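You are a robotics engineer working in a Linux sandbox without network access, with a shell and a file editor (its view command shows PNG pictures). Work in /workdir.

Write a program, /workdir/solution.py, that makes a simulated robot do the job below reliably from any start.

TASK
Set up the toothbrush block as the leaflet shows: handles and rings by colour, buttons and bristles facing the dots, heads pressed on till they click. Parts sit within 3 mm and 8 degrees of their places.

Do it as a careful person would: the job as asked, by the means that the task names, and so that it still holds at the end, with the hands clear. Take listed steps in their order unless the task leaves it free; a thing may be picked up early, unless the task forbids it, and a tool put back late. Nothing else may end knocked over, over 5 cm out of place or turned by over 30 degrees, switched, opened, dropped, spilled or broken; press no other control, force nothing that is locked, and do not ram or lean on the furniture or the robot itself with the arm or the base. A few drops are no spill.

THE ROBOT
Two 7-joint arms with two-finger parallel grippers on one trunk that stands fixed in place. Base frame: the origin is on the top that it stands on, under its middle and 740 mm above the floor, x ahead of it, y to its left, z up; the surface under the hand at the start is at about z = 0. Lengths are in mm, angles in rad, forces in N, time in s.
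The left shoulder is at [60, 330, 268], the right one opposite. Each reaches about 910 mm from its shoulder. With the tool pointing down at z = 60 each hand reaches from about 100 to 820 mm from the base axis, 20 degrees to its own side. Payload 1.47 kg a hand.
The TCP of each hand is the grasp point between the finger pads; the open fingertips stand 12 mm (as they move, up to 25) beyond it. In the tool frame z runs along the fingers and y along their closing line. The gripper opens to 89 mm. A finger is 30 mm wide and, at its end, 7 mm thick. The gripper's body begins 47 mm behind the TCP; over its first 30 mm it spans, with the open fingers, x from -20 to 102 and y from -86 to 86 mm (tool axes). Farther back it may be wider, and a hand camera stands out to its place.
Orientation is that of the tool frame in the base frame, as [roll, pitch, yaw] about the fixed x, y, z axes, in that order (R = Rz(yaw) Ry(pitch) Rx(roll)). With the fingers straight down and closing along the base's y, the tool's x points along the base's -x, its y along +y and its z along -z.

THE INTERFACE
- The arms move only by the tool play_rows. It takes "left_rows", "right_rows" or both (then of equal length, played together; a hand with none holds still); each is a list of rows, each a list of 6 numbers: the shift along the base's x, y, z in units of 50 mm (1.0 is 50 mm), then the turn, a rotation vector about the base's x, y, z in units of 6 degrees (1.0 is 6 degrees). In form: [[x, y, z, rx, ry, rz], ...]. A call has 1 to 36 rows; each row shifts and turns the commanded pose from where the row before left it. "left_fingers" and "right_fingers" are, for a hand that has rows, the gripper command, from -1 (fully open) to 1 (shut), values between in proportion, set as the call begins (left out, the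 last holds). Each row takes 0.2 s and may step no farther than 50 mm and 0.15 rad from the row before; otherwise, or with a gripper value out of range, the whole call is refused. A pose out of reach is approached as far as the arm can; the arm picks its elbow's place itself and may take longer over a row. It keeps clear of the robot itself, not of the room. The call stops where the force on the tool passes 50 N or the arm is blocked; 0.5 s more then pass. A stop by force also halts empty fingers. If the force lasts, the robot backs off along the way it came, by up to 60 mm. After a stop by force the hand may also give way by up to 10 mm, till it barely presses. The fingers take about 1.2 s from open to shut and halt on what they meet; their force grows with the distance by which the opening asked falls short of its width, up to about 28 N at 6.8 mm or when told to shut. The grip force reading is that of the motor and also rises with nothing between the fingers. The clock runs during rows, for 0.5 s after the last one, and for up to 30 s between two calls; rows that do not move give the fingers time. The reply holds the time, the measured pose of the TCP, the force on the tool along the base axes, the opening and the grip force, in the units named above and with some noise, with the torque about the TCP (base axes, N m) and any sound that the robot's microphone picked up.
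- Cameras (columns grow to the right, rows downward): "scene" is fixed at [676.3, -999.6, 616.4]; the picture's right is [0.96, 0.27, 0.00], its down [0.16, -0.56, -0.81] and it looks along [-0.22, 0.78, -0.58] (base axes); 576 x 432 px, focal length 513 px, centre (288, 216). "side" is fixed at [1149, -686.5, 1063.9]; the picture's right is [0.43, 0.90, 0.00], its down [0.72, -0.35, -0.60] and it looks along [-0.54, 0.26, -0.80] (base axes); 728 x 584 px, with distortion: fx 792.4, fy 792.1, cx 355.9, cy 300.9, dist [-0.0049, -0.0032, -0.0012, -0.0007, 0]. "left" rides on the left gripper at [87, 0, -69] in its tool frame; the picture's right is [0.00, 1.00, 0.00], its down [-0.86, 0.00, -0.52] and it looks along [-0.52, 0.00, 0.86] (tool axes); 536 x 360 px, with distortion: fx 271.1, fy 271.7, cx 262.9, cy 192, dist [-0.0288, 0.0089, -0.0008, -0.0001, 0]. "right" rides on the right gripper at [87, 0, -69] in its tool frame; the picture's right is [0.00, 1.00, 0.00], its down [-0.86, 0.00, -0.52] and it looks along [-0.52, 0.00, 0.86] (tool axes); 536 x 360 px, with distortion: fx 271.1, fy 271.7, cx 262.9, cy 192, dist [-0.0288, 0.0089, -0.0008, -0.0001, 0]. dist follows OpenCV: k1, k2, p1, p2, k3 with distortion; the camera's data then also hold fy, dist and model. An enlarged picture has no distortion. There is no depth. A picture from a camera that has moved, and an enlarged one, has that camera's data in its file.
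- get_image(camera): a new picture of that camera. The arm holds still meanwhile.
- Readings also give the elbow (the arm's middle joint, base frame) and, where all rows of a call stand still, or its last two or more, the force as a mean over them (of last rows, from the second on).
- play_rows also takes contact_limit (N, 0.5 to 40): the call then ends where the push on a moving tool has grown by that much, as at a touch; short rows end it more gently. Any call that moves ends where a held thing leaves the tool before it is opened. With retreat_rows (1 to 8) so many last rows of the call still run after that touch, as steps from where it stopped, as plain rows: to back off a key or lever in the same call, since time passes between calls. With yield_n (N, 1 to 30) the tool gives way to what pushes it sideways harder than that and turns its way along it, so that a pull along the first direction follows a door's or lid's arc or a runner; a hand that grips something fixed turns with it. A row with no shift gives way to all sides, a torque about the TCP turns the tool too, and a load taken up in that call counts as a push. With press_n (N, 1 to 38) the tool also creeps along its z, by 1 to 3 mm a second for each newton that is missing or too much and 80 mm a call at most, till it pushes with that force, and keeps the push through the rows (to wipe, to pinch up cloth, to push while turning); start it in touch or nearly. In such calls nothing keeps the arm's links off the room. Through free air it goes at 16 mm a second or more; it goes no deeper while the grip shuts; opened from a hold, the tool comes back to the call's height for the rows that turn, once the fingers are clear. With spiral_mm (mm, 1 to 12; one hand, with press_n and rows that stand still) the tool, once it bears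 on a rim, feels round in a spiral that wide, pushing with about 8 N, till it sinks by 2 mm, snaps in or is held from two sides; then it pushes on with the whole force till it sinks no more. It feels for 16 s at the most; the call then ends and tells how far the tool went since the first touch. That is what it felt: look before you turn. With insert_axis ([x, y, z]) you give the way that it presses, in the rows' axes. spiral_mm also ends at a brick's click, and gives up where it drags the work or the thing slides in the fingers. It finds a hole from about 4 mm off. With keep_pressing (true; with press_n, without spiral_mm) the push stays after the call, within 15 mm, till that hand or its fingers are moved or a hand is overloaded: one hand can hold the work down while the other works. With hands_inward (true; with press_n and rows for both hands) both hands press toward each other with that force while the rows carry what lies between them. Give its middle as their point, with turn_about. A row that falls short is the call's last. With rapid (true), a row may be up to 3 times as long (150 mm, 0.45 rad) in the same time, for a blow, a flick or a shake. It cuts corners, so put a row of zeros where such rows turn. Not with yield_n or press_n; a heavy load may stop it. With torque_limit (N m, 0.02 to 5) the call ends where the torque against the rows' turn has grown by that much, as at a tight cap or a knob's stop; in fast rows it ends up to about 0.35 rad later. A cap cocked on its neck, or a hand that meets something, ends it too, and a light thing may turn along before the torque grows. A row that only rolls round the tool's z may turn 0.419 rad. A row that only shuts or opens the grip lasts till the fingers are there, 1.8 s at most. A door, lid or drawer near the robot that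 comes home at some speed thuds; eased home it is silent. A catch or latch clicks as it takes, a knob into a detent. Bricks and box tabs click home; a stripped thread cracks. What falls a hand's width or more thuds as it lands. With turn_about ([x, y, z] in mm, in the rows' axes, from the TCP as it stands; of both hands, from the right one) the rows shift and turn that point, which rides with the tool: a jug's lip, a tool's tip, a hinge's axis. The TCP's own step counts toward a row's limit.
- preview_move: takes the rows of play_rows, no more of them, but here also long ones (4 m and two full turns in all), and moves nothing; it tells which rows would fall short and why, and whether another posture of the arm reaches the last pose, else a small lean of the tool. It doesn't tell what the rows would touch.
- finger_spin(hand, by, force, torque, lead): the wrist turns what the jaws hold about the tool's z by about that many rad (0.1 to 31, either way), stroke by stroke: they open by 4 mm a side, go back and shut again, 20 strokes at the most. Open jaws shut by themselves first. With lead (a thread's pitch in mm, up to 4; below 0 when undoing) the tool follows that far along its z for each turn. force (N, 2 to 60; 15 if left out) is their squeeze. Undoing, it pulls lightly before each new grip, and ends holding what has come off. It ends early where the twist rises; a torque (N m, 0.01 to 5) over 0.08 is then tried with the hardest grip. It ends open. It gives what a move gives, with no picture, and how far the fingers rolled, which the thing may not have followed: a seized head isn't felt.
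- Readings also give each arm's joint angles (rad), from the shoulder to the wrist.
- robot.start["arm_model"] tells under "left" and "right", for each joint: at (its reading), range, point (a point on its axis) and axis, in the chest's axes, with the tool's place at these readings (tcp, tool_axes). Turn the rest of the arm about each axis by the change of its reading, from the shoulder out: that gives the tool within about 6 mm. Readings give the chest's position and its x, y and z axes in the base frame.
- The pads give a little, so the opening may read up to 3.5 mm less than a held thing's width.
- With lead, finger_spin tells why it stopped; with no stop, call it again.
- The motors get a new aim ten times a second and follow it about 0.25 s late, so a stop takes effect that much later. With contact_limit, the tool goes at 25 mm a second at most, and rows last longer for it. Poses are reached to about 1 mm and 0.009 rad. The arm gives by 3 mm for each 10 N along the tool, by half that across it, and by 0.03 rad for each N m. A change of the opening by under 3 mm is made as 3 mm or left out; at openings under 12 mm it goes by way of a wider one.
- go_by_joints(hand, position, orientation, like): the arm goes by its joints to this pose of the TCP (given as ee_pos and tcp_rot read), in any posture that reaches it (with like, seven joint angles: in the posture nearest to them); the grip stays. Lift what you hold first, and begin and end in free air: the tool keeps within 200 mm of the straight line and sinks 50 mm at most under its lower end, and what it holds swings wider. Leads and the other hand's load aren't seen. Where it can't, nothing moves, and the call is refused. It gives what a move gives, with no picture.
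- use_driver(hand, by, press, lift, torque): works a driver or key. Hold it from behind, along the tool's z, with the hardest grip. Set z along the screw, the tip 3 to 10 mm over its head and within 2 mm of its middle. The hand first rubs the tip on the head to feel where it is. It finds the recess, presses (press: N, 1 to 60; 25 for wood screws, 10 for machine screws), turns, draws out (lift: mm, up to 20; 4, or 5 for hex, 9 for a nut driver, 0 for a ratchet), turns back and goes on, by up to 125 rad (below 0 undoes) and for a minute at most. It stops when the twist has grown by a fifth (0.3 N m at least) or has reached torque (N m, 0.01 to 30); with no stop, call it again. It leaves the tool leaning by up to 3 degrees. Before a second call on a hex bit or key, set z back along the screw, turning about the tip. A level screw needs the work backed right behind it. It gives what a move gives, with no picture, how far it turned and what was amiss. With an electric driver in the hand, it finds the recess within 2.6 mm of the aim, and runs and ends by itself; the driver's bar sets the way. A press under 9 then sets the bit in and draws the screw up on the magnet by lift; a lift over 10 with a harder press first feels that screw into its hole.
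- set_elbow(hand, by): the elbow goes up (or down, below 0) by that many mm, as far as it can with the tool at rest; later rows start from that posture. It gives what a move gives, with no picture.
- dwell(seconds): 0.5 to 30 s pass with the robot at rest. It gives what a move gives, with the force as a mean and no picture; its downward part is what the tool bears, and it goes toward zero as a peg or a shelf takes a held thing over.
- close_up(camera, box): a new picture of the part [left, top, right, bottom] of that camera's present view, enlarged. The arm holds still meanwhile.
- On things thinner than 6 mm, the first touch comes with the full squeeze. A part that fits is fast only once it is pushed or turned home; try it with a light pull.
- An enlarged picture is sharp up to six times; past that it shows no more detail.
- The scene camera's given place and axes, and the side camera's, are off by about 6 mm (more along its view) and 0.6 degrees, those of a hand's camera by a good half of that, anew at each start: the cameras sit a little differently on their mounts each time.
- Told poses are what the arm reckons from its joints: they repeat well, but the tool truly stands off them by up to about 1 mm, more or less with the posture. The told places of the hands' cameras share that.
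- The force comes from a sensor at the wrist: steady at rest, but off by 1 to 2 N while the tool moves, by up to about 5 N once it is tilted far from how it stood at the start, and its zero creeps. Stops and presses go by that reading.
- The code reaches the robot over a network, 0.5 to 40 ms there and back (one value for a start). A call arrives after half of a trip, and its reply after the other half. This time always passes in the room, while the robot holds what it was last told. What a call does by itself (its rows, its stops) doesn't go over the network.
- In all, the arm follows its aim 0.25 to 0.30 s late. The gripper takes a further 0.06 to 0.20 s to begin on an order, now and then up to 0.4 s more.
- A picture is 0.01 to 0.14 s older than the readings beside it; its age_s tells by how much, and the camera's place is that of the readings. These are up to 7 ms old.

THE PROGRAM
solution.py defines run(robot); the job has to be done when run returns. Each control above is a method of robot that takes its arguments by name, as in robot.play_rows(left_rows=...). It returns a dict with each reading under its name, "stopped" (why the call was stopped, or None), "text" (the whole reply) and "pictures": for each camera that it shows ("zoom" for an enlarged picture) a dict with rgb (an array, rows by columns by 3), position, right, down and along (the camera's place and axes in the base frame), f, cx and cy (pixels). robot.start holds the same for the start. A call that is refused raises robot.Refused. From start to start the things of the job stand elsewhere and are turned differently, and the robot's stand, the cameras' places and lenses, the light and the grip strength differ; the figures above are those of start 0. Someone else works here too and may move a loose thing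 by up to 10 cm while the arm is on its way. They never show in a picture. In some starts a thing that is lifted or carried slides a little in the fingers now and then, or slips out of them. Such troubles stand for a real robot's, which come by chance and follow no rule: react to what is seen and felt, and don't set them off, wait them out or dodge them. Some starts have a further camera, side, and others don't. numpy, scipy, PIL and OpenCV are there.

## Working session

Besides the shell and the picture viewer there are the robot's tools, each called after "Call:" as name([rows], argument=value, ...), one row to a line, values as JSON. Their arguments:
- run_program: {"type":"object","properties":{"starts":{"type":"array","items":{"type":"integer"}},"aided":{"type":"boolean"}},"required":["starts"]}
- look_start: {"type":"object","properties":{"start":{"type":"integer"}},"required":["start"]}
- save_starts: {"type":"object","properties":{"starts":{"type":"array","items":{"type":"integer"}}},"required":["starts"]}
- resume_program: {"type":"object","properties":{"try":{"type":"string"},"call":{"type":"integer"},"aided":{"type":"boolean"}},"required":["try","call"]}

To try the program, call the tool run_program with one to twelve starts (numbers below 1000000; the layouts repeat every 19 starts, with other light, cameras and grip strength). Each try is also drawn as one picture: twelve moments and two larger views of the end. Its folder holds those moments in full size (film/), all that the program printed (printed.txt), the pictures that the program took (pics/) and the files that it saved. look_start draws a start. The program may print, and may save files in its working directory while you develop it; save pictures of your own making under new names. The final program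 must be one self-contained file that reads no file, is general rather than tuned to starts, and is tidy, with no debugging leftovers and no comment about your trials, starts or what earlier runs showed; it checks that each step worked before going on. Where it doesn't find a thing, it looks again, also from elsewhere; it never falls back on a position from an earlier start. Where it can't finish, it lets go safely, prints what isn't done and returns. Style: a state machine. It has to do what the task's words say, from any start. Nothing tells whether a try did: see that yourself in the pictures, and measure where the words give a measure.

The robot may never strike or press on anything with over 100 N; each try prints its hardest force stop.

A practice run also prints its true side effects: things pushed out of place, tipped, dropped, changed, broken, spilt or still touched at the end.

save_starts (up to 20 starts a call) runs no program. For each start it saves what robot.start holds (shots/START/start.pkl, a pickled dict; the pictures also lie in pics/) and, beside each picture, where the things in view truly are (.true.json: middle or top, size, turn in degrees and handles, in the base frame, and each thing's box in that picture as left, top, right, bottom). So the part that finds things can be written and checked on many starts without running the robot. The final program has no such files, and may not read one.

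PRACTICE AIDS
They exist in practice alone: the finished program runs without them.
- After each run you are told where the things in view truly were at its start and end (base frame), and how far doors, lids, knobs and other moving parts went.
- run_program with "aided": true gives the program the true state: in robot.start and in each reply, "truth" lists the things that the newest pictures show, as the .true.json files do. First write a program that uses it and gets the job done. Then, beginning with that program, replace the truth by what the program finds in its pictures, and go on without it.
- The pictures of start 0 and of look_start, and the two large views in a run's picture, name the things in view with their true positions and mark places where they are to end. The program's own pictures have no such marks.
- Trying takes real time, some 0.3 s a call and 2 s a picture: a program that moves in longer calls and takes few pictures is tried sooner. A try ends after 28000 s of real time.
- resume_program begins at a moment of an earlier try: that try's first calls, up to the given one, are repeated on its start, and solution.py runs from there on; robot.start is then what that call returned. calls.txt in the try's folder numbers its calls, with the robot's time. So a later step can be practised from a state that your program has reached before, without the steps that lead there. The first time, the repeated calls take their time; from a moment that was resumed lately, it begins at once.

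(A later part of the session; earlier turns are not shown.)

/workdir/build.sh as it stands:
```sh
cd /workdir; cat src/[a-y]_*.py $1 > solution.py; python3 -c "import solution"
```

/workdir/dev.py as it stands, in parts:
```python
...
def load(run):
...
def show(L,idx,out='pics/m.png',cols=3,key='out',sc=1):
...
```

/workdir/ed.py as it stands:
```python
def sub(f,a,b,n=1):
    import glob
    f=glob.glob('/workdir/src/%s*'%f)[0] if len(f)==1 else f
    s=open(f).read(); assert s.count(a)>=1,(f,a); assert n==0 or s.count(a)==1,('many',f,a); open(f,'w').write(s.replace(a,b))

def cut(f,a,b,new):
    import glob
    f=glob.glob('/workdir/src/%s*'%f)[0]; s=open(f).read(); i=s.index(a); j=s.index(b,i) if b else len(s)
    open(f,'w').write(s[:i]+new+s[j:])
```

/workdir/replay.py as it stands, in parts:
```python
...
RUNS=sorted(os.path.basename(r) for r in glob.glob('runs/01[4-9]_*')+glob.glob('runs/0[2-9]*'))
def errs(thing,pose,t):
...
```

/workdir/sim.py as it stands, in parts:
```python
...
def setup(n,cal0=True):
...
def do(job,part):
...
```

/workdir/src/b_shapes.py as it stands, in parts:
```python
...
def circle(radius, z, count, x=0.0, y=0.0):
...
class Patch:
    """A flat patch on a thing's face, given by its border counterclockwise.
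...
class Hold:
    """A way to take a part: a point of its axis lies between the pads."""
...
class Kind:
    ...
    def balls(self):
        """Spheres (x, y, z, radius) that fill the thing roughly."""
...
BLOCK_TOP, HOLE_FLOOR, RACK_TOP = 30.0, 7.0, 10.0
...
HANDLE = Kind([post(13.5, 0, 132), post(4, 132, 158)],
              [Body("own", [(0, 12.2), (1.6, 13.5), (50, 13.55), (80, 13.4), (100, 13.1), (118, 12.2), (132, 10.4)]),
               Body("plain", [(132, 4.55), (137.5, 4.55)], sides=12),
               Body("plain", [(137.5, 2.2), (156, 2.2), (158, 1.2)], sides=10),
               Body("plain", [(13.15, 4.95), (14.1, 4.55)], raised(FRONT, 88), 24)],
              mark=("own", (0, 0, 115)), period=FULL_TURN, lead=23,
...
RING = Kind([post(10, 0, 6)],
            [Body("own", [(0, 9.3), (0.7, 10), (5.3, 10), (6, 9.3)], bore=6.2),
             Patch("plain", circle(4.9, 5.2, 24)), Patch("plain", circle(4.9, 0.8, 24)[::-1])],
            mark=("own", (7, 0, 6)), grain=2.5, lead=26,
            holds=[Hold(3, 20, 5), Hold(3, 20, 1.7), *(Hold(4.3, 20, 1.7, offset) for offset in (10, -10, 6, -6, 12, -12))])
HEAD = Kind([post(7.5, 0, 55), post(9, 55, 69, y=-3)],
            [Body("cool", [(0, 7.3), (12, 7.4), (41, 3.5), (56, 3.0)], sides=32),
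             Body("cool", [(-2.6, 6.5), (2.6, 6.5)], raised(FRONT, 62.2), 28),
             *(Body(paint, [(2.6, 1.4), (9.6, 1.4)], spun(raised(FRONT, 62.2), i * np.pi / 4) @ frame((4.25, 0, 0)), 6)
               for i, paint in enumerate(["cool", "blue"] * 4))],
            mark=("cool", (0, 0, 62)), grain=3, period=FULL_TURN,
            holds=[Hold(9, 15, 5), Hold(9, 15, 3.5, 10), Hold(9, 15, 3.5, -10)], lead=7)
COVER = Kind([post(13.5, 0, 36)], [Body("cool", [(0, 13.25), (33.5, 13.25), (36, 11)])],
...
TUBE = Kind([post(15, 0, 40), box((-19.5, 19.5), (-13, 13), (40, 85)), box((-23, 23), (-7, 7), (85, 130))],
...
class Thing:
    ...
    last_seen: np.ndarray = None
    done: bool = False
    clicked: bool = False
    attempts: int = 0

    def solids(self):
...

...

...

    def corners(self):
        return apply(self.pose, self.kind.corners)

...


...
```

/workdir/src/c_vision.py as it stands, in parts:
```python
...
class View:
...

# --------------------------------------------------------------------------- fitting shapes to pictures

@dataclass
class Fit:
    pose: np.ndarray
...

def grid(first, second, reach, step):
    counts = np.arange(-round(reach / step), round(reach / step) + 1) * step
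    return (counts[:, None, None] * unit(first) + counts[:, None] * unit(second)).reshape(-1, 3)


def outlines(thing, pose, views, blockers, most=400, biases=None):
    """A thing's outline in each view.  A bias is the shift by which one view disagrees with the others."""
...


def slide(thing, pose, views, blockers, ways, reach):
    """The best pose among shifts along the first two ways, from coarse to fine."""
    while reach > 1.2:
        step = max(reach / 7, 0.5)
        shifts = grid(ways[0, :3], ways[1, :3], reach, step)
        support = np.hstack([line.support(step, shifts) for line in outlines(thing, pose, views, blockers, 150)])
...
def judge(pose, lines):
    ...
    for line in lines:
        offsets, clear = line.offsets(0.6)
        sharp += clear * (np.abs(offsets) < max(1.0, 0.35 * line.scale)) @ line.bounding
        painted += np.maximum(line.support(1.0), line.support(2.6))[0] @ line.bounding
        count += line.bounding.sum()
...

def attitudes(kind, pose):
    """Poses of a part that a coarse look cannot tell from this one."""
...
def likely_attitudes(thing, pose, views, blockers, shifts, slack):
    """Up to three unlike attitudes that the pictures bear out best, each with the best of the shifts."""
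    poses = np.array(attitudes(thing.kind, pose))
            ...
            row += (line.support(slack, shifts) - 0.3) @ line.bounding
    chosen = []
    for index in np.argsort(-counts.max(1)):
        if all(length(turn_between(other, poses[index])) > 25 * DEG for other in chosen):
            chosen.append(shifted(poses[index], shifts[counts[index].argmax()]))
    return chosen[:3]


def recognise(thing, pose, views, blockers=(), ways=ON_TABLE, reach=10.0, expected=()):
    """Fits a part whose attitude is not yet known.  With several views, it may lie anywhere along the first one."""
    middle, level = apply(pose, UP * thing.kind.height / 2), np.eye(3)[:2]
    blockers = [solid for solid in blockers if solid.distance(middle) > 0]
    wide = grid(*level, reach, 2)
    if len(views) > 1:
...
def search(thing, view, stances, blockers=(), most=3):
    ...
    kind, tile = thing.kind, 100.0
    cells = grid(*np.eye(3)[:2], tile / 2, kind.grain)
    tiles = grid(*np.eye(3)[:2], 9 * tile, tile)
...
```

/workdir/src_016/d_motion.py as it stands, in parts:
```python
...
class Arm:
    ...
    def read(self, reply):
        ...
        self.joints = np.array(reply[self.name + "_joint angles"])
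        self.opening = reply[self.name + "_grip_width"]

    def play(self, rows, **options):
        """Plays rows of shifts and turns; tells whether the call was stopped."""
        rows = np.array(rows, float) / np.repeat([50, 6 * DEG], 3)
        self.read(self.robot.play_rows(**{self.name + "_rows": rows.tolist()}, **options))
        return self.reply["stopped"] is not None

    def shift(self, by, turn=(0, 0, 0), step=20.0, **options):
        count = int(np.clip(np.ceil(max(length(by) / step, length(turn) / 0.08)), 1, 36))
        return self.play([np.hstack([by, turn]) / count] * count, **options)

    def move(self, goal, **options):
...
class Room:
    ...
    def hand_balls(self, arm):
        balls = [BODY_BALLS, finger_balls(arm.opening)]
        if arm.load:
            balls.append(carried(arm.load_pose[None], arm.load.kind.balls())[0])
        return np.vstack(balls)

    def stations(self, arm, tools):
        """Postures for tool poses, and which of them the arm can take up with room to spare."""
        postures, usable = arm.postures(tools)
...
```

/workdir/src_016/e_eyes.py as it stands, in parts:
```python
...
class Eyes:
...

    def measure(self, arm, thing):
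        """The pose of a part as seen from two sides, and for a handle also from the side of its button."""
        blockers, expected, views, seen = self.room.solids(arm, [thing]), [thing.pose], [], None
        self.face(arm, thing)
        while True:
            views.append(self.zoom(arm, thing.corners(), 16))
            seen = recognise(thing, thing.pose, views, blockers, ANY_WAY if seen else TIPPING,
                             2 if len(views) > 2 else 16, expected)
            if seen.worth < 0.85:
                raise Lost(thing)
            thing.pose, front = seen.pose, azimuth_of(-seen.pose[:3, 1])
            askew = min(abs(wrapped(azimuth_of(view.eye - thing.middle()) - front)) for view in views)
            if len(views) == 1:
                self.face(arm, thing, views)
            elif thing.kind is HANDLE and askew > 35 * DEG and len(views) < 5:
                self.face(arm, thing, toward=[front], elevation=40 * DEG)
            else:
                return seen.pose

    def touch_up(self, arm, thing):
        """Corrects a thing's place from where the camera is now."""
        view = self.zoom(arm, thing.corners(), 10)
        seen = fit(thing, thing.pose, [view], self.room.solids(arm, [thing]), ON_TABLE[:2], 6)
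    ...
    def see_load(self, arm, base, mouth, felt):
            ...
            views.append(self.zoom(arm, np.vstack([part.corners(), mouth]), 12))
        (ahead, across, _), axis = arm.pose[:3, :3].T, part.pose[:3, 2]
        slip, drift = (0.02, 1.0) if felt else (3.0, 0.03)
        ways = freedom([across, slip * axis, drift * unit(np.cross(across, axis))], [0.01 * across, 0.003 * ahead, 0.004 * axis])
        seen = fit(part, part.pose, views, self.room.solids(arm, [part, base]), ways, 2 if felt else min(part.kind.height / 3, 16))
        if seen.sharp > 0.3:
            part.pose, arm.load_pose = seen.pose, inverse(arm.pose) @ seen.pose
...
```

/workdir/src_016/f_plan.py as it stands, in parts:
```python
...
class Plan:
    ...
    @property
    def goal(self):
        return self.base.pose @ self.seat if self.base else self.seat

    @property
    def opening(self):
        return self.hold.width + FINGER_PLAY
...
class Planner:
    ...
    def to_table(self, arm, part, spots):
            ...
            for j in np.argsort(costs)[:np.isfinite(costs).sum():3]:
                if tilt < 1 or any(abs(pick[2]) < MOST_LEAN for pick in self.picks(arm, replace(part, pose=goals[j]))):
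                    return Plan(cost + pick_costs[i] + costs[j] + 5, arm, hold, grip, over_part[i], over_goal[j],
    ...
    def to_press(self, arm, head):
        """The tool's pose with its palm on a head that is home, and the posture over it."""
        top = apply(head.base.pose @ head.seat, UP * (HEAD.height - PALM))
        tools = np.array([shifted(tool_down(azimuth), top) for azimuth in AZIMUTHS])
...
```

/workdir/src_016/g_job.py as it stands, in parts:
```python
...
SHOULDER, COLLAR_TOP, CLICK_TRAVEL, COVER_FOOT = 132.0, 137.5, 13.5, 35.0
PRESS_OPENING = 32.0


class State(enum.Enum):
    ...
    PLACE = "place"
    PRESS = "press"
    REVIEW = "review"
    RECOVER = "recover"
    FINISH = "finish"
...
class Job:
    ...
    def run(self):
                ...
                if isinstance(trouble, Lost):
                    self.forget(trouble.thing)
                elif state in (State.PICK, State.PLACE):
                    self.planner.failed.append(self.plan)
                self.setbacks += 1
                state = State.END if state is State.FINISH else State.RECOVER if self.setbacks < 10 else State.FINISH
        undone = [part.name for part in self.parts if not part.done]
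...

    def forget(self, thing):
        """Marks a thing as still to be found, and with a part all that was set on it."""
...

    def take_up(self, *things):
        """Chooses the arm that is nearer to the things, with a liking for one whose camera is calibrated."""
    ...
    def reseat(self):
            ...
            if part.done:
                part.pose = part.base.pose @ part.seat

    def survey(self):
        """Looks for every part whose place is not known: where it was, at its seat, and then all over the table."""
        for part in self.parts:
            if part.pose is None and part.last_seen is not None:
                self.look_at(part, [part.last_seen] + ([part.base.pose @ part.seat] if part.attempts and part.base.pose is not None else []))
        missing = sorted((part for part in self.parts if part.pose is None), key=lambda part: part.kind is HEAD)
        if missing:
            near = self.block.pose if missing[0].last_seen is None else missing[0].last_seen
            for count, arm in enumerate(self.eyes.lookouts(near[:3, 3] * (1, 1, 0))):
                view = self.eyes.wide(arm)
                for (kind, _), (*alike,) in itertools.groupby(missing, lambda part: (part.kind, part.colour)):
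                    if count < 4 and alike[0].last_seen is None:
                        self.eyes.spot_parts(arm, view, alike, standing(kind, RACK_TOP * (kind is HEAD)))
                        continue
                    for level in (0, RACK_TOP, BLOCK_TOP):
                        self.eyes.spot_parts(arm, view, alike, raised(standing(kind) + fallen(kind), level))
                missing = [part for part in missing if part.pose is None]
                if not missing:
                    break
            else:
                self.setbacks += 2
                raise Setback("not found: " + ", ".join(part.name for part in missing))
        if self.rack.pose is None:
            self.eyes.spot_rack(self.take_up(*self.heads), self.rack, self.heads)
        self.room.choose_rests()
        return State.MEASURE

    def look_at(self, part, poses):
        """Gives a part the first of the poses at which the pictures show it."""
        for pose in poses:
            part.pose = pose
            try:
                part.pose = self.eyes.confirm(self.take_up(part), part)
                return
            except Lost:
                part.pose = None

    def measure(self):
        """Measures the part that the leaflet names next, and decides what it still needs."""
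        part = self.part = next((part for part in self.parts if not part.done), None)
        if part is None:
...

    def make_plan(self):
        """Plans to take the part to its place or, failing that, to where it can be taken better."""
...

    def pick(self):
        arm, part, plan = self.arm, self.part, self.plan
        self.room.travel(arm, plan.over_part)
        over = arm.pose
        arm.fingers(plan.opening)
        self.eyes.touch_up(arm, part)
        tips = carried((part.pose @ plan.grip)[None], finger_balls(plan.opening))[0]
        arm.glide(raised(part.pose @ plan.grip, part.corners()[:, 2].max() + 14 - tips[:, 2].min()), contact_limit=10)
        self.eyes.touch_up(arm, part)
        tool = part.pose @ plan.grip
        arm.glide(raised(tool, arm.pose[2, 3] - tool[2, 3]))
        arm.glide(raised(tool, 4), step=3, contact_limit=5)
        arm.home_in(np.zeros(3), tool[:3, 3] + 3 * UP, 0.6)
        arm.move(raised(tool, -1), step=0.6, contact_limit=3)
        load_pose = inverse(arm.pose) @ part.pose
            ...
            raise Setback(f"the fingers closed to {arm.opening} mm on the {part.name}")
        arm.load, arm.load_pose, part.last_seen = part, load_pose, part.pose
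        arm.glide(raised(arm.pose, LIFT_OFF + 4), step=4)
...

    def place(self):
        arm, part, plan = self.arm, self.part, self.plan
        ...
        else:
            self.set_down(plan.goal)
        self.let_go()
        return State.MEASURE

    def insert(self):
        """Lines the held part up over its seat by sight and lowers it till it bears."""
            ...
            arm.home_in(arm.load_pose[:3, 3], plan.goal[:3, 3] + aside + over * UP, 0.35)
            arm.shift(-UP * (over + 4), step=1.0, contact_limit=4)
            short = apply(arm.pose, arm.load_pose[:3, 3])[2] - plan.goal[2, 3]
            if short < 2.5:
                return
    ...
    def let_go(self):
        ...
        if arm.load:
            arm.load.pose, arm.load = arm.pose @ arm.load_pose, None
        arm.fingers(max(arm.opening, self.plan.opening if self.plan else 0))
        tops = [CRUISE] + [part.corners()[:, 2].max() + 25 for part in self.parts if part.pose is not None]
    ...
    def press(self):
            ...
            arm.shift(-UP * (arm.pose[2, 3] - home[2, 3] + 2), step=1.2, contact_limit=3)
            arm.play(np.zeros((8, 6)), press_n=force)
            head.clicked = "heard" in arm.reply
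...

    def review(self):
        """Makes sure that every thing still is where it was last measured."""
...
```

View /workdir/pics/m.png

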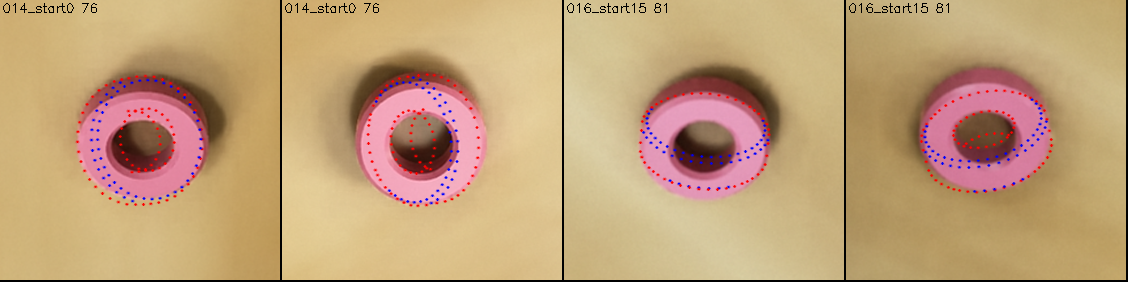

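```bash
cd /workdir && python3 - <<'E'
from ed import *
sub('b','Patch("plain", circle(4.9, 5.2, 24)), Patch("plain", circle(4.9, 0.8, 24)[::-1])','Patch("dark", circle(4.9, 5.2, 24)), Patch("dark", circle(4.9, 0.8, 24)[::-1])')
sub('c','''    """Up to three unlike attitudes that the pictures bear out best, each with the best of the shifts."""''','''    """The first attitude and up to three unlike ones that the pictures bear out best, each with its best shift."""''')
sub('c','''    chosen = []
    for index in np.argsort(-counts.max(1)):
        if all(length(turn_between(other, poses[index])) > 25 * DEG for other in chosen):
            chosen.append(shifted(poses[index], shifts[counts[index].argmax()]))
    return chosen[:3]
''','''    chosen = []
    for index in np.argsort(-counts.max(1)):
        if all(length(turn_between(poses[other], poses[index])) > 25 * DEG for other in chosen):
            chosen.append(index)
    return [shifted(poses[index], shifts[counts[index].argmax()]) for index in {0, *chosen[:3]}]
''')
E
OMP_NUM_THREADS=1 timeout 578 python3 replay.py ring; python3 t21.py 014_start7:52 016_start11:124 016_start11:132 016_start1:68
```

```text
ring 47 med [0.6 0.4 0.  1.7] p90 [1.  0.8 0.  2.6] p [0.51 0.58] s [0.67 0.71] 2.8s
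014_start7 init [ 6.9 -6.  -0.   4.6]
   [  3.2  -6.   -0.  -37.7] 0.94 0.63 31.2 true 0.77 0.70 46.2 [  0.9   0.    0.  -53.2] [42.0, 69.0, 9.0] -9.0
   [ 0.4  0.9 -0.  -0.6] 0.84 0.92 137.0 true 0.62 0.58 49.2 [  0.6  -0.6   0.  -40.5] [42.0, 69.0, 9.0] -9.0
016_start11 init [ 0.5 -0.  -0.2  0. ]
   [ 1.1 -0.  -0.5  0.2] 0.86 0.72 129.6 true 0.86 0.75 135.0 [ 1.  -0.   0.1  0.3] [125.0, 122.0, 65.0] -117.0
   [ 0.7  1.1 -0.7  0.3] 0.71 0.57 152.2 true 0.72 0.56 150.2 [ 0.6  1.1 -0.4  0.3] [125.0, 122.0, 65.0] -117.0
016_start11 init [1.8 1.2 0.1 0.2]
   [13.5  1.2 -5.7  7. ] 0.53 0.55 29.2 true 0.50 0.50 16.5 [0.2 0.  0.3 0.7] [267.0, -194.0, 72.0] -28.0
   [ 1.   1.2 -0.4  0.6] 0.46 0.49 15.5 true 0.47 0.57 46.1 [0.8 1.2 0.2 0.3] [267.0, -194.0, 72.0] -28.0
016_start1 init [324.3 139.    0.    0. ]
   [324.  139.   -0.   13.9] 0.48 0.59 13.7 true 0.00 0.00 0.0 [0. 0. 0. 0.] [100.0, -156.0, 3.0] 29.0
   [324.1 134.7   0.    5.1] 0.45 0.64 17.5 true 0.00 0.00 0.0 [0. 0. 0. 0.] [100.0, -156.0, 3.0] 29.0
```

View /workdir/pics/m.png

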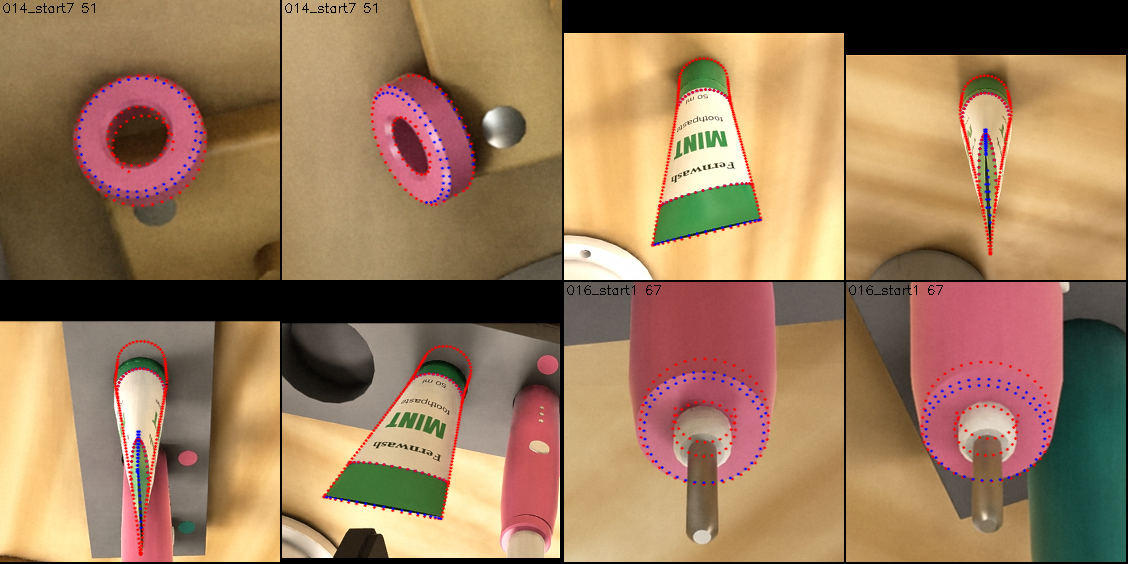

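```bash
cd /workdir && python3 - <<'E'
from ed import *
# in-hand search mostly along the axis
sub('c','''    return (counts[:, None, None] * unit(first) + counts[:, None] * unit(second)).reshape(-1, 3)''',
'''    return (counts[:, None, None] * first + counts[:, None] * second).reshape(-1, 3)''')
sub('c','''    """The best pose among shifts along the first two ways, from coarse to fine."""
''','''    """The best pose among shifts along the first two ways, from coarse to fine.  The reach is that of the first."""
''')
sub('c','shifts = grid(ways[0, :3], ways[1, :3], reach, step)','shifts = grid(*ways[:2, :3] / length(ways[0]), reach, step)')
cut('e','        slip, drift = (0.02','        if seen.sharp > 0.3:','''        shifts = [unit(np.cross(across, axis)), 0.5 * across] if felt else [10 * axis, across]
        ways = freedom(shifts, [0.01 * across, 0.003 * ahead, 0.004 * axis])
        seen = fit(part, part.pose, views, self.room.solids(arm, [part, base]), ways, 2 if felt else min(part.kind.height / 3, 16))
''')
cut('e','    def measure(self','    def touch_up','''    def measure(self, arm, thing):
        """The pose of a part as seen from two sides or more, for a handle also from the side of its button."""
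        blockers, expected, views = self.room.solids(arm, [thing]), [thing.pose], []
        flats = yaw_of(thing.pose) + np.arange(45, 360, 90) * DEG if thing.kind is TUBE else ()
        self.face(arm, thing, toward=flats)
        while len(views) < 5:
            views.append(self.zoom(arm, np.vstack([thing.corners(), apply(expected[0], thing.kind.corners)]), 16))
            seen = recognise(thing, thing.pose, views, blockers, ANY_WAY if views[1:] else TIPPING,
                             4 if views[2:] else 16, expected)
            if seen.worth < 0.8:
                break
            thing.pose, front = seen.pose, azimuth_of(-seen.pose[:3, 1])
            askew = min(abs(wrapped(azimuth_of(view.eye - thing.middle()) - front)) for view in views)
            if len(views) == 1 or seen.sharp < 0.5:
                self.face(arm, thing, views, flats)
            elif thing.kind is HANDLE and askew > 35 * DEG and len(views) < 4:
                self.face(arm, thing, toward=[front], elevation=40 * DEG)
            else:
                return seen.pose
        raise Lost(thing)

''')
sub('d','''        self.opening = reply[self.name + "_grip_width"]
''','''        self.opening = reply[self.name + "_grip_width"]
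        if self.load and self.opening < 1:
            raise Lost(self.unload())

    def unload(self):
        part, self.load = self.load, None
        part.pose = self.pose @ self.load_pose
        return part

    def heard(self, sound):
        return sound in self.reply.get("heard", "")
''')
sub('b','''    done: bool = False
''','''    maybe_seated: bool = False  # of one that is lost: its seat is the first place to look at
    done: bool = False
''')
sub('g','''    PRESS = "press"
''','''    PRESS = "press"
    TURN = "turn"
''')
sub('g','''                    self.forget(trouble.thing)
''','''                    self.forget(trouble.thing, refuted=state is State.MEASURE)
''')
cut('g','    def forget(self','    def take_up','''    def forget(self, thing, refuted=False):
        """Marks a thing as still to be found, and with a part all that was set on it."""
        for part in self.parts:
            if part.done and part.base is thing is not self.block:
                self.forget(part)
        if thing.pose is not None:
            near = thing.base and thing.base.pose is not None and length((thing.pose - thing.goal())[:2, 3]) < 20
            thing.maybe_seated = thing.done or bool(near) and not refuted
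            thing.last_seen, thing.pose, thing.done = thing.pose, None, False

''')
sub('b','''    def corners(self):
        return apply(self.pose''','''    def goal(self):
        return self.base.pose @ self.seat

    def corners(self):
        return apply(self.pose''')
sub('g','part.pose = part.base.pose @ part.seat\n','part.pose = part.goal()\n')
cut('g','    def survey(self','    def make_plan','''    def survey(self):
        """Looks all over the table for the parts whose places are not known, first near where they were."""
        missing = [part for part in self.parts if part.pose is None and not part.maybe_seated]
        missing.sort(key=lambda part: part.kind is HEAD)
        if missing:
            near = self.block.pose if missing[0].last_seen is None else missing[0].last_seen
            for count, arm in enumerate(self.eyes.lookouts(near[:3, 3] * (1, 1, 0))):
                view = self.eyes.wide(arm)
                for (kind, _), (*alike,) in itertools.groupby(missing, lambda part: (part.kind, part.colour)):
                    if count < 4 and alike[0].last_seen is None:
                        self.eyes.spot_parts(arm, view, alike, standing(kind, RACK_TOP * (kind is HEAD)))
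                        continue
                    for level in (0, RACK_TOP, BLOCK_TOP):
                        self.eyes.spot_parts(arm, view, alike, raised(standing(kind) + fallen(kind), level))
                missing = [part for part in missing if part.pose is None]
                if not missing:
                    break
            else:
                for part in missing:
                    part.maybe_seated = part.attempts > 0
                self.setbacks += 2
                raise Setback("not found: " + ", ".join(part.name for part in missing))
        if self.rack.pose is None and all(head.pose is not None and not head.attempts for head in self.heads):
            self.eyes.spot_rack(self.take_up(*self.heads), self.rack, self.heads)
        self.room.choose_rests()
        return State.MEASURE

    def twist(self, part):
        """How far a part is turned from the way in which the block faces."""
        return wrapped(yaw_of(part.pose) - yaw_of(self.block.pose), part.kind.period) if part.kind.period else 0.0

    def measure(self):
        """Measures the part that the leaflet names next, and decides what it still needs."""
        part = self.part = next((part for part in self.parts if not part.done), None)
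        if part is None:
            return State.REVIEW
        if part.maybe_seated:
            part.pose, part.maybe_seated = part.goal(), False
        arm = self.take_up(part, part.base)
        pose = self.eyes.measure(arm, part)
        part.pose = settled(part, pose)
        miss = apply(pose - part.goal(), UP * part.kind.height / 2)
        if length(miss[:2]) < 5 and miss[2] < -3.5:
            raise Lost(part)
        if part.kind is HEAD and length(miss[:2]) < 4 and miss[2] < CLICK_TRAVEL + 3:
            if not part.clicked or miss[2] > 2.8:
                return self.attempt(State.PRESS)
            part.base.pose = settled(part.base, self.eyes.measure(arm, part.base))
            twists = np.array([self.twist(part), self.twist(part.base)])
            if np.abs(twists).max() > 5 * DEG and abs(twists.mean()) > 2 * DEG:
                return self.attempt(State.TURN)
        elif length(miss) > 2.8 or abs(self.twist(part)) > 4 * DEG or tilt_of(pose) > 7 * DEG:
            return self.attempt(State.PLAN)
        part.done, self.setbacks, self.planner.failed = True, 0, []
        return State.MEASURE

    def attempt(self, state):
        self.part.attempts += 1
        return state if self.part.attempts <= MOST_ATTEMPTS else State.FINISH

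''')
sub('g','PRESS_OPENING = 32.0\n','PRESS_OPENING = 32.0\nMOST_ATTEMPTS, MOST_SETBACKS = 14, 12     # for one part\n')
sub('g','self.setbacks < 10','self.setbacks < MOST_SETBACKS')
cut('g','    def pick(self','        arm.fingers(plan.opening)','''    def pick(self):
        arm, part = self.arm, self.part
        self.room.travel(arm, self.plan.over_part)
        over = arm.pose
        arm.load_pose = self.grasp()
        arm.load, part.last_seen, part.clicked = part, part.pose, False
        arm.glide(raised(arm.pose, LIFT_OFF + 4), step=4)
        arm.glide(shifted(arm.pose, (over - arm.pose)[:3, 3]))
        return State.PLACE

    def grasp(self):
        """Goes down by sight and shuts the fingers on the part; gives its pose in the tool frame."""
        arm, part, plan = self.arm, self.part, self.plan
''')
cut('g','        arm.load, arm.load_pose, part.last_seen = part','    def place(','''        return load_pose

''')
sub('g','''            self.set_down(plan.goal)
        self.let_go()''','''            self.set_down(plan.goal)
        if plan.base and part.kind is HEAD:
            arm.shift(-9 * UP, step=0.8, contact_limit=9)
            part.clicked = arm.heard("snap")
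        self.let_go()''')
sub('g','if short < 2.5:','if short < 3.2:')
sub('g','            arm.load.pose, arm.load = arm.pose @ arm.load_pose, None\n','            arm.unload()\n')
cut('g','            arm.play(np.zeros((8, 6)), press_n=force)','    def review','''            already_home = arm.pose[2, 3] - home[2, 3] < 1.5
            arm.play(np.zeros((8, 6)), press_n=force)
            head.clicked = arm.heard("snap") or already_home and force > 30
            arm.shift(3 * UP)
            if head.clicked:
                break
        else:
            raise Setback(f"the {head.name} does not click")
        head.pose = raised(head.pose, (head.goal() - head.pose)[2, 3])
        self.let_go()
        return State.MEASURE

    def turn(self):
        """Turns a whole brush in its hole by its head, till button and bristles face the dot."""
        head = self.part
        self.make_plan()
        self.room.travel(self.arm, self.plan.over_part)
        self.grasp()
        self.arm.shift(np.zeros(3), -UP * (self.twist(head) + self.twist(head.base)) / 2,
                       turn_about=(head.pose - self.arm.pose)[:3, 3].tolist())
        self.let_go()
        return State.MEASURE

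''')
cut('g','            if arm.load:\n                arm.fingers(0)','            self.let_go()\n        oriented','''            if arm.load:
                arm.fingers(0)
                arm.shift(UP * max(CRUISE + 60 - arm.load.lowest(arm.pose @ arm.load_pose), 1))
                self.room.travel(arm, self.plan.over_part)
                self.set_down(arm.load.last_seen)
''')
sub('f','top = apply(head.base.pose @ head.seat, UP','top = apply(head.goal(), UP')
E
cat > t22.py <<'E'
from replay import *
def one(run):
    out=[]
    for i,e in enumerate(load(run)):
        if e['by']!='see_load' or len(e['ways'])<4 or e['reach']==2 and e['thing'].kind is not RING or e['truth'] is None: continue
        th=e['thing']; er=errs(th,e['pose'],e['truth'])
        if er[0]>2.5 or abs(er[1])>2.5 or abs(er[2])>10 or abs(er[3])>5: continue
        (ahead,across,_),axis=e['views'][0].tool[:3,:3].T,e['pose'][:3,2]
        ways=freedom([10*axis,across],[0.01*across,0.003*ahead,0.004*axis]); R=min(th.kind.height/3,16)
        for off in (0,0.5*R):
            s=fit(th,shifted(e['pose'],off*axis),e['views'],e['blockers'],ways,R)
            out.append((e['name'].split()[-1],run,i,errs(th,s.pose,e['truth']),s.painted,s.sharp,off))
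    return out
if __name__=='__main__':
    with mp.Pool(2) as p: R=sum(p.map(one,RUNS,1),[])
    for k in sorted({x[0] for x in R}):
        r=[x for x in R if x[0]==k]; E=np.abs([x[3] for x in r])
        print(k,len(r),'med',np.median(E,0).round(1),'p90',np.percentile(E,90,0).round(1),'p',np.percentile([x[4] for x in r],[0,10]).round(2),'s',np.percentile([x[5] for x in r],[0,10]).round(2))
        for x in [x for x,e in zip(r,E) if (e[:2]>2.2).any()][:8]: print('   ',x[1],x[2],np.round(x[3],1),'p%.2f s%.2f'%x[4:6],x[6])
E
OMP_NUM_THREADS=1 timeout 570 python3 t22.py
```

```text
beaker 8 med [0.6 0.3 0.  0.3] p90 [0.7 0.9 0.  0.4] p [0.83 0.83] s [0.71 0.71]
cover 24 med [0.5 0.1 0.  0.2] p90 [0.7 0.7 0.  0.4] p [0.86 0.91] s [0.86 0.89]
handle 70 med [0.6 0.3 0.6 0.4] p90 [1.3 1.  2.6 0.7] p [0.74 0.78] s [0.55 0.63]
    014_start9 118 [ 0.2 -2.4 -0.6  0.4] p0.80 s0.60 8.0
    016_start1 31 [0.5 4.3 0.  1.5] p0.89 s0.76 8.0
    016_start9 22 [ 2.  -3.  -0.3 -0.8] p0.79 s0.55 8.0
    016_start9 30 [ 1.4  3.4 -0.2  1. ] p0.86 s0.77 8.0
head 112 med [0.8 0.4 0.1 0.3] p90 [1.3 1.6 1.9 0.8] p [0.26 0.4 ] s [0.29 0.58]
    014_start7 84 [ 0.6  6.  -0.3  0.1] p0.58 s0.65 8.0
    016_start11 75 [ 0.3  4.3 -0.8  0.2] p0.39 s0.61 8.0
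    016_start11 86 [0.9 5.1 1.3 0.3] p0.32 s0.61 8.0
    016_start11 88 [ 0.7 -8.2  1.5  0.3] p0.40 s0.56 8.0
    016_start11 96 [ 1.   4.2 -1.9  0.1] p0.41 s0.59 8.0
    016_start14 149 [ 0.7  2.9 -8.3  0.2] p0.49 s0.57 8.0
    016_start14 151 [ 0.7  4.2 -8.3  0.1] p0.52 s0.50 8.0
    016_start14 162 [0.3 5.6 3.4 0.3] p0.42 s0.63 8.0
ring 56 med [0.7 0.4 0.  0.3] p90 [1.2 1.1 0.  0.5] p [0.56 0.61] s [0.8 0.9]
tube 8 med [0.9 1.  0.  0.3] p90 [1.  8.3 0.1 0.4] p [0.53 0.54] s [0.33 0.38]
    014_start0 138 [ 0.7 -8.4 -0.   0.2] p0.61 s0.33 8.0
    016_start11 129 [ 0.6 -8.3  0.1  0.2] p0.60 s0.40 8.0
```

```bash
cd /workdir && python3 - <<'E'
from ed import *
sub('c','''from coarse to fine.  The reach is that of the first."""''','''from coarse to fine."""''')
sub('c','shifts = grid(*ways[:2, :3] / length(ways[0]), reach, step)','shifts = grid(reach, step)')
sub('c','''    """The best pose among shifts along the first two ways,''','''    """The best pose among level shifts,''')
sub('c','def slide(thing, pose, views, blockers, ways, reach)','def slide(thing, pose, views, blockers, reach)')
sub('c','slide(thing, pose, views, blockers, ways, reach)','slide(thing, pose, views, blockers, reach)')
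cut('c','def grid(','def outlines','''def grid(reach, step):
    """Level shifts that fill a square."""
    counts = np.arange(-round(reach / step), round(reach / step) + 1) * step
    return np.array([(x, y, 0.0) for x in counts for y in counts])


''')
sub('c','grid(*np.eye(3)[:2], ','grid(',0); sub('e','grid(*np.eye(3)[:2], ','grid(',0); sub('c','grid(*level, ','grid(',0)
sub('c','middle, level = apply(pose, UP * thing.kind.height / 2), np.eye(3)[:2]','middle = apply(pose, UP * thing.kind.height / 2)')
cut('e','        shifts = [unit(np.cross(across','        if seen.sharp > 0.3:','''        sliding = unit(np.cross(across, axis)) if felt else 3 * axis
        ways = freedom([across, sliding], [0.01 * across, 0.003 * ahead, 0.004 * axis])
        slips = [slip for slip in range(-18, 7, 3) if abs(slip) <= (0 if felt else part.kind.height / 3)]
        blockers = self.room.solids(arm, [part, base])
        fits = [fit(part, shifted(part.pose, slip * axis), views, blockers, ways, 0) for slip in slips]
        seen = max(fits, key=lambda seen: seen.sharp + 0.3 * seen.painted - 0.004 * length((seen.pose - part.pose)[:3, 3]))
''')
sub('t22.py','''            s=fit(th,shifted(e['pose'],off*axis),e['views'],e['blockers'],ways,R)
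''','''            P=shifted(e['pose'],off*axis); ways=freedom([across,3*axis],[0.01*across,0.003*ahead,0.004*axis])
            s=max([fit(th,shifted(P,slip*axis),e['views'],e['blockers'],ways,0) for slip in range(-18,7,3) if abs(slip)<=th.kind.height/3],key=lambda s:s.sharp+.3*s.painted-.004*length((s.pose-P)[:3,3]))
''')
E
time OMP_NUM_THREADS=1 timeout 575 python3 t22.py
```

```text
beaker 8 med [0.5 0.3 0.  0.3] p90 [0.8 0.9 0.  0.4] p [0.83 0.83] s [0.71 0.71]
cover 24 med [0.5 0.1 0.  0.2] p90 [0.8 0.7 0.  0.4] p [0.86 0.91] s [0.86 0.89]
handle 70 med [0.6 0.5 0.6 0.3] p90 [1.2 4.  2.6 1.2] p [0.69 0.77] s [0.6  0.66]
    014_start0 41 [ 0.3  3.8 -0.7 -0. ] p0.82 s0.70 0
    014_start0 41 [ 0.3  4.3 -0.7  0. ] p0.82 s0.70 8.0
    014_start0 43 [ 0.6  4.  -0.7  0.2] p0.83 s0.75 0
    014_start0 43 [ 0.6  4.  -0.7  0.2] p0.84 s0.75 8.0
    014_start7 23 [ 0.1 -3.9  0.1 -0.8] p0.77 s0.63 0
    014_start9 118 [ 0.2  2.9 -0.6  0.8] p0.77 s0.69 8.0
    014_start9 120 [ 0.6  3.5 -0.6  1.2] p0.77 s0.76 8.0
    014_start9 128 [ 0.9  3.  -1.7  1. ] p0.84 s0.73 0
head 112 med [0.8 0.3 0.1 0.3] p90 [1.4 0.8 1.9 0.7] p [0.26 0.4 ] s [0.28 0.61]
    014_start7 84 [ 0.6  6.1 -0.3  0.2] p0.58 s0.65 8.0
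    016_start14 221 [ 4.5 -0.2  0.   0. ] p0.63 s0.42 8.0
    016_start9 121 [ 4.5 -0.2  0.  -0. ] p0.70 s0.34 8.0
ring 56 med [0.7 0.4 0.  0.3] p90 [1.2 1.1 0.  0.5] p [0.56 0.61] s [0.81 0.89]
tube 8 med [0.9 0.9 0.  0.3] p90 [1.1 1.2 0.1 0.4] p [0.53 0.53] s [0.41 0.41]
real	1m42.645s
user	3m3.626s
sys	0m1.981s
```

```bash
cd /workdir && sed -i 's/-\.004\*length/-.015*length/' t22.py && sed -i 's/- 0\.004 \* length((seen/- 0.015 * length((seen/' src/e_eyes.py && python3 - <<'E'
from ed import *
sub('g','if short < 3.2:','if short < (10 if plan.base is self.block else 3.2):')
sub('g','arm.shift(-UP * (over + 4), step=1.0','arm.shift(-UP * (over + 7), step=1.0')
E
OMP_NUM_THREADS=1 timeout 575 python3 t22.py
cat > t23.py <<'E'
from sim import *
import multiprocessing as mp
def one(a):
    n,idx,k,where=a; rng=np.random.default_rng(n*100+idx*10+k); job=setup(n)
    for p in job.parts[:idx]: p.pose=p.goal(); p.done=True
    part=job.parts[idx]; home=part.pose[:3,3]*(1,1,0); F=fallen(part.kind); sol=[s for t in job.room.things if t is not part for s in t.solids()]+POLE+[a.column() for a in job.arms]
    while True:
        c=home+rng.random()*(part.goal()[:3,3]*(1,1,0)-home)+rng.normal(0,40,3)*(1,1,0)
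        part.pose=shifted(F[rng.integers(len(F))] if where=='lie' else F[-1],c); b=carried(part.pose[None],part.kind.balls())
        if gaps(b,sol)[0]>3: break
    t=time.time(); P=part.pose
    try: o=do(job,part)
    except Setback as e: o='FAIL %s'%e
    return '%d %d %d %s az%.0f gap%.0f: %s %ds'%(n,idx,k,part.name.split()[-1],azimuth_of(P[:3,2])/DEG,gaps(b,sol)[0],o[:90],time.time()-t)
if __name__=='__main__':
    A=[(n,i,k,sys.argv[4] if len(sys.argv)>4 else 'lie') for i in eval(sys.argv[1]) for n in eval(sys.argv[2]) for k in range(int(sys.argv[3]))]
    with mp.Pool(2) as p:
        for o in p.imap(one,A): print(o,flush=True)
E
sh build.sh x_dev.py
```

```text
beaker 8 med [0.5 0.3 0.  0.3] p90 [0.8 0.9 0.  0.4] p [0.83 0.83] s [0.71 0.71]
cover 24 med [0.5 0.1 0.  0.2] p90 [0.8 0.7 0.  0.4] p [0.86 0.91] s [0.86 0.89]
handle 70 med [0.6 0.5 0.6 0.4] p90 [1.2 4.8 2.6 1.2] p [0.7  0.77] s [0.54 0.66]
    014_start0 41 [ 0.3  3.8 -0.7 -0. ] p0.82 s0.70 0
    014_start0 41 [ 0.3  4.3 -0.7  0. ] p0.82 s0.70 8.0
    014_start0 43 [ 0.6  4.  -0.7  0.2] p0.83 s0.75 0
    014_start0 43 [ 0.6  4.  -0.7  0.2] p0.84 s0.75 8.0
    014_start0 56 [ 0.5  6.6 -0.2  1.2] p0.92 s0.87 8.0
    014_start7 23 [0.1 3.7 0.1 0.4] p0.77 s0.60 8.0
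    014_start9 118 [ 0.2  2.9 -0.6  0.8] p0.77 s0.69 8.0
    014_start9 120 [ 0.6  3.5 -0.6  1.2] p0.77 s0.76 8.0
head 112 med [0.8 0.3 0.1 0.3] p90 [1.5 0.9 1.9 0.7] p [0.26 0.4 ] s [0.27 0.61]
    014_start7 82 [ 0.8  4.  -1.3  0.2] p0.56 s0.61 8.0
    014_start7 84 [ 0.6  6.1 -0.3  0.2] p0.58 s0.65 8.0
    016_start14 221 [ 4.5 -0.2  0.   0. ] p0.63 s0.42 8.0
    016_start15 254 [ 8.2 -0.2 -0.   3.2] p0.59 s0.27 8.0
    016_start9 121 [ 4.5 -0.2  0.  -0. ] p0.70 s0.34 8.0
ring 56 med [0.7 0.4 0.  0.3] p90 [1.2 1.1 0.  0.5] p [0.56 0.61] s [0.81 0.89]
tube 8 med [0.9 0.9 0.  0.3] p90 [1.1 1.2 0.1 0.4] p [0.53 0.53] s [0.41 0.41]
```

```bash
cd /workdir && cat > t24.py <<'E'
from replay import *
L=load('014_start0'); e=L[43]; th=e['thing']
(ahead,across,_),axis=e['views'][0].tool[:3,:3].T,e['pose'][:3,2]
ways=freedom([across,3*axis],[0.01*across,0.003*ahead,0.004*axis])
for slip in range(-6,7,3):
    s=fit(th,shifted(e['pose'],slip*axis),e['views'],e['blockers'],ways,0); print(slip,np.round(errs(th,s.pose,e['truth']),1),'%.2f %.2f %.0f'%(s.painted,s.sharp,s.evidence),(s.pose-e['pose'])[:3,3].round(1))
show(L,[43],cols=2)
E
python3 t24.py
```

```text
-6 [ 0.5 -5.3 -0.7 -0.6] 0.77 0.71 136 [ 0.1  0.3 -5.9]
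-3 [ 0.6 -1.3 -0.7 -0.6] 0.80 0.62 115 [-0.7  0.2 -1.8]
0 [ 0.6  0.5 -0.7 -0.6] 0.84 0.67 126 [-0.1  0.2 -0. ]
3 [ 0.6  3.1 -0.7  0. ] 0.83 0.72 127 [0.9 0.4 2.6]
6 [ 0.6  4.  -0.7  0.2] 0.83 0.75 129 [1.2 0.4 3.4]
```

View /workdir/pics/m.png

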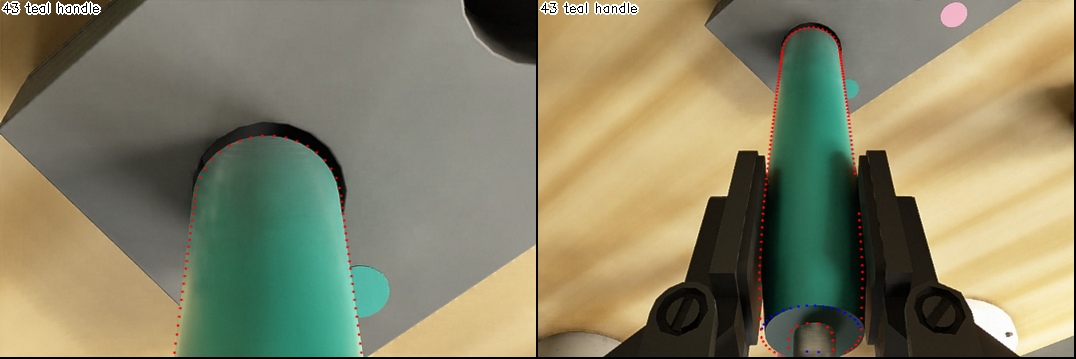

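```bash
cd /workdir && python3 - <<'E'
from ed import *
sub('c','''

# --------------------------------------------------------------------------- fitting shapes to pictures
''','''
    def hits(self):
        """How well each edge lies on one of the picture (0 to 1)."""
        offsets, clear = self.offsets(0.6)
        return clear * (np.abs(offsets) < max(1.0, 0.35 * self.scale))


# --------------------------------------------------------------------------- fitting shapes to pictures
''')
sub('c','''        offsets, clear = line.offsets(0.6)
        sharp += clear * (np.abs(offsets) < max(1.0, 0.35 * line.scale)) @ line.bounding
''','''        sharp += line.hits() @ line.bounding
''')
sub('c','def attitudes(','''def fit_held(part, views, blockers, felt):
    """Fits a part between the pads.  It may have slid along its axis, unless its height has just been felt."""
    (ahead, across, _), axis = views[0].tool[:3, :3].T, part.pose[:3, 2]
    sliding = unit(np.cross(across, axis)) if felt else 3 * axis
    ways = freedom([sliding, across], [0.01 * across, 0.003 * ahead, 0.004 * axis])

    def agreement(seen):
        lines = outlines(part, seen.pose, views, blockers)
        telling = np.hstack([np.abs(line.slopes(ways[:1], 0)[:, 0]) / line.scale for line in lines])
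        return (np.hstack([line.hits() for line in lines]) @ telling / max(telling.sum(), 1)
                - 0.01 * length((seen.pose - part.pose)[:3, 3]))

    slips = [slip for slip in range(-18, 7, 3) if abs(slip) <= (0 if felt else part.kind.height / 3)]
    return max((fit(part, shifted(part.pose, slip * axis), views, blockers, ways, 0) for slip in slips), key=agreement)


def attitudes(''')
cut('e','        (ahead, across, _), axis = arm.pose','        if seen.sharp > 0.3:','''        seen = fit_held(part, views, self.room.solids(arm, [part, base]), felt)
''')
s=open('t22.py').read(); i=s.index('            P=shifted'); j=s.index('            out.append')
open('t22.py','w').write(s[:i]+"            th.pose=shifted(e['pose'],off*axis); s=fit_held(th,e['views'],e['blockers'],False)\n"+s[j:])
E
OMP_NUM_THREADS=1 timeout 575 python3 t22.py
```

```text
beaker 8 med [0.5 0.3 0.  0.3] p90 [0.8 0.9 0.  0.4] p [0.83 0.83] s [0.71 0.71]
cover 24 med [0.5 0.1 0.  0.2] p90 [0.8 0.7 0.  0.4] p [0.86 0.91] s [0.86 0.89]
handle 70 med [0.6 0.4 0.6 0.3] p90 [1.3 0.8 2.6 0.7] p [0.74 0.78] s [0.54 0.62]
    014_start0 41 [ 0.3  3.8 -0.7 -0. ] p0.82 s0.70 0
    014_start0 41 [ 0.3  4.3 -0.7  0. ] p0.82 s0.70 8.0
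    014_start9 118 [ 0.2  4.8 -0.6  0.9] p0.76 s0.62 8.0
    016_start1 31 [0.5 9.3 0.1 0.5] p0.89 s0.62 8.0
    016_start11 32 [0.8 4.8 0.4 0.2] p0.79 s0.66 8.0
head 112 med [0.8 0.3 0.1 0.3] p90 [1.5 0.9 1.9 0.7] p [0.26 0.4 ] s [0.26 0.6 ]
    016_start14 221 [ 4.5 -0.2  0.   0. ] p0.63 s0.42 8.0
    016_start15 254 [ 2.6 -0.2 -0.   2.8] p0.61 s0.34 0
    016_start15 254 [ 8.2 -0.2 -0.   3.2] p0.59 s0.27 8.0
    016_start9 121 [ 8.4 -0.2  0.  -0.3] p0.61 s0.27 8.0
ring 56 med [0.7 0.4 0.  0.3] p90 [1.2 1.1 0.  0.5] p [0.56 0.61] s [0.81 0.89]
tube 8 med [0.9 1.  0.  0.3] p90 [1.1 1.4 0.1 0.4] p [0.53 0.53] s [0.39 0.41]
```

```bash
cd /workdir && OMP_NUM_THREADS=1 timeout 575 python3 t23.py "[4]" "[0,9,5]" 3
```

```text
0 4 0 head az-70 gap6: FAIL there is no way to take the teal brush's head 18s
0 4 1 head az-20 gap34: FAIL endless R0/78/10.2>R1/55/9.9>R1/55/9.9>R1/55/9.9>R1/55/9.9> 154s
0 4 2 head az-110 gap8: FAIL endless R1/66/15.5>R1/55/9.9>R1/55/9.9>R1/55/9.9>R1/55/9.9> 171s
9 4 0 head az102 gap9: FAIL there is no way to take the teal brush's head 14s
9 4 1 head az127 gap7: FAIL there is no way to take the teal brush's head 18s
9 4 2 head az-176 gap10: FAIL there is no way to take the teal brush's head 18s
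5 4 0 head az94 gap28: FAIL endless R1/55/9.9>R1/55/9.9>R1/55/9.9>R1/55/9.9>R1/55/9.9> 111s
5 4 1 head az-110 gap12: FAIL there is no way to take the teal brush's head 17s
5 4 2 head az102 gap12: FAIL endless R0/78/10.2>R0/78/10.2>R0/78/10.2>R0/78/10.2>R0/78/10.2> 176s
```

```bash
cd /workdir && python3 - <<'E'
from ed import *
sub('b','holds=[Hold(9, 15, 5), Hold(9, 15, 3.5, 10), Hold(9, 15, 3.5, -10)], lead=7)','holds=[Hold(9, 15, 5), Hold(20, 14, 3.5, 10), Hold(20, 14, 3.5, -10), Hold(35, 12, 5)], lead=7)')
sub('f','any(abs(pick[2]) < MOST_LEAN for pick','any(abs(pick[2]) < 40 * DEG for pick')
E
OMP_NUM_THREADS=1 timeout 575 python3 t23.py "[4,0,6]" "[0,9,5]" 3
```

```text
0 4 0 head az-70 gap6: FAIL there is no way to take the teal brush's head 25s
0 4 1 head az-20 gap34: R0/78/10.2>R2/35/7.8 131s
0 4 2 head az-110 gap8: FAIL there is no way to take the teal brush's head 24s
```

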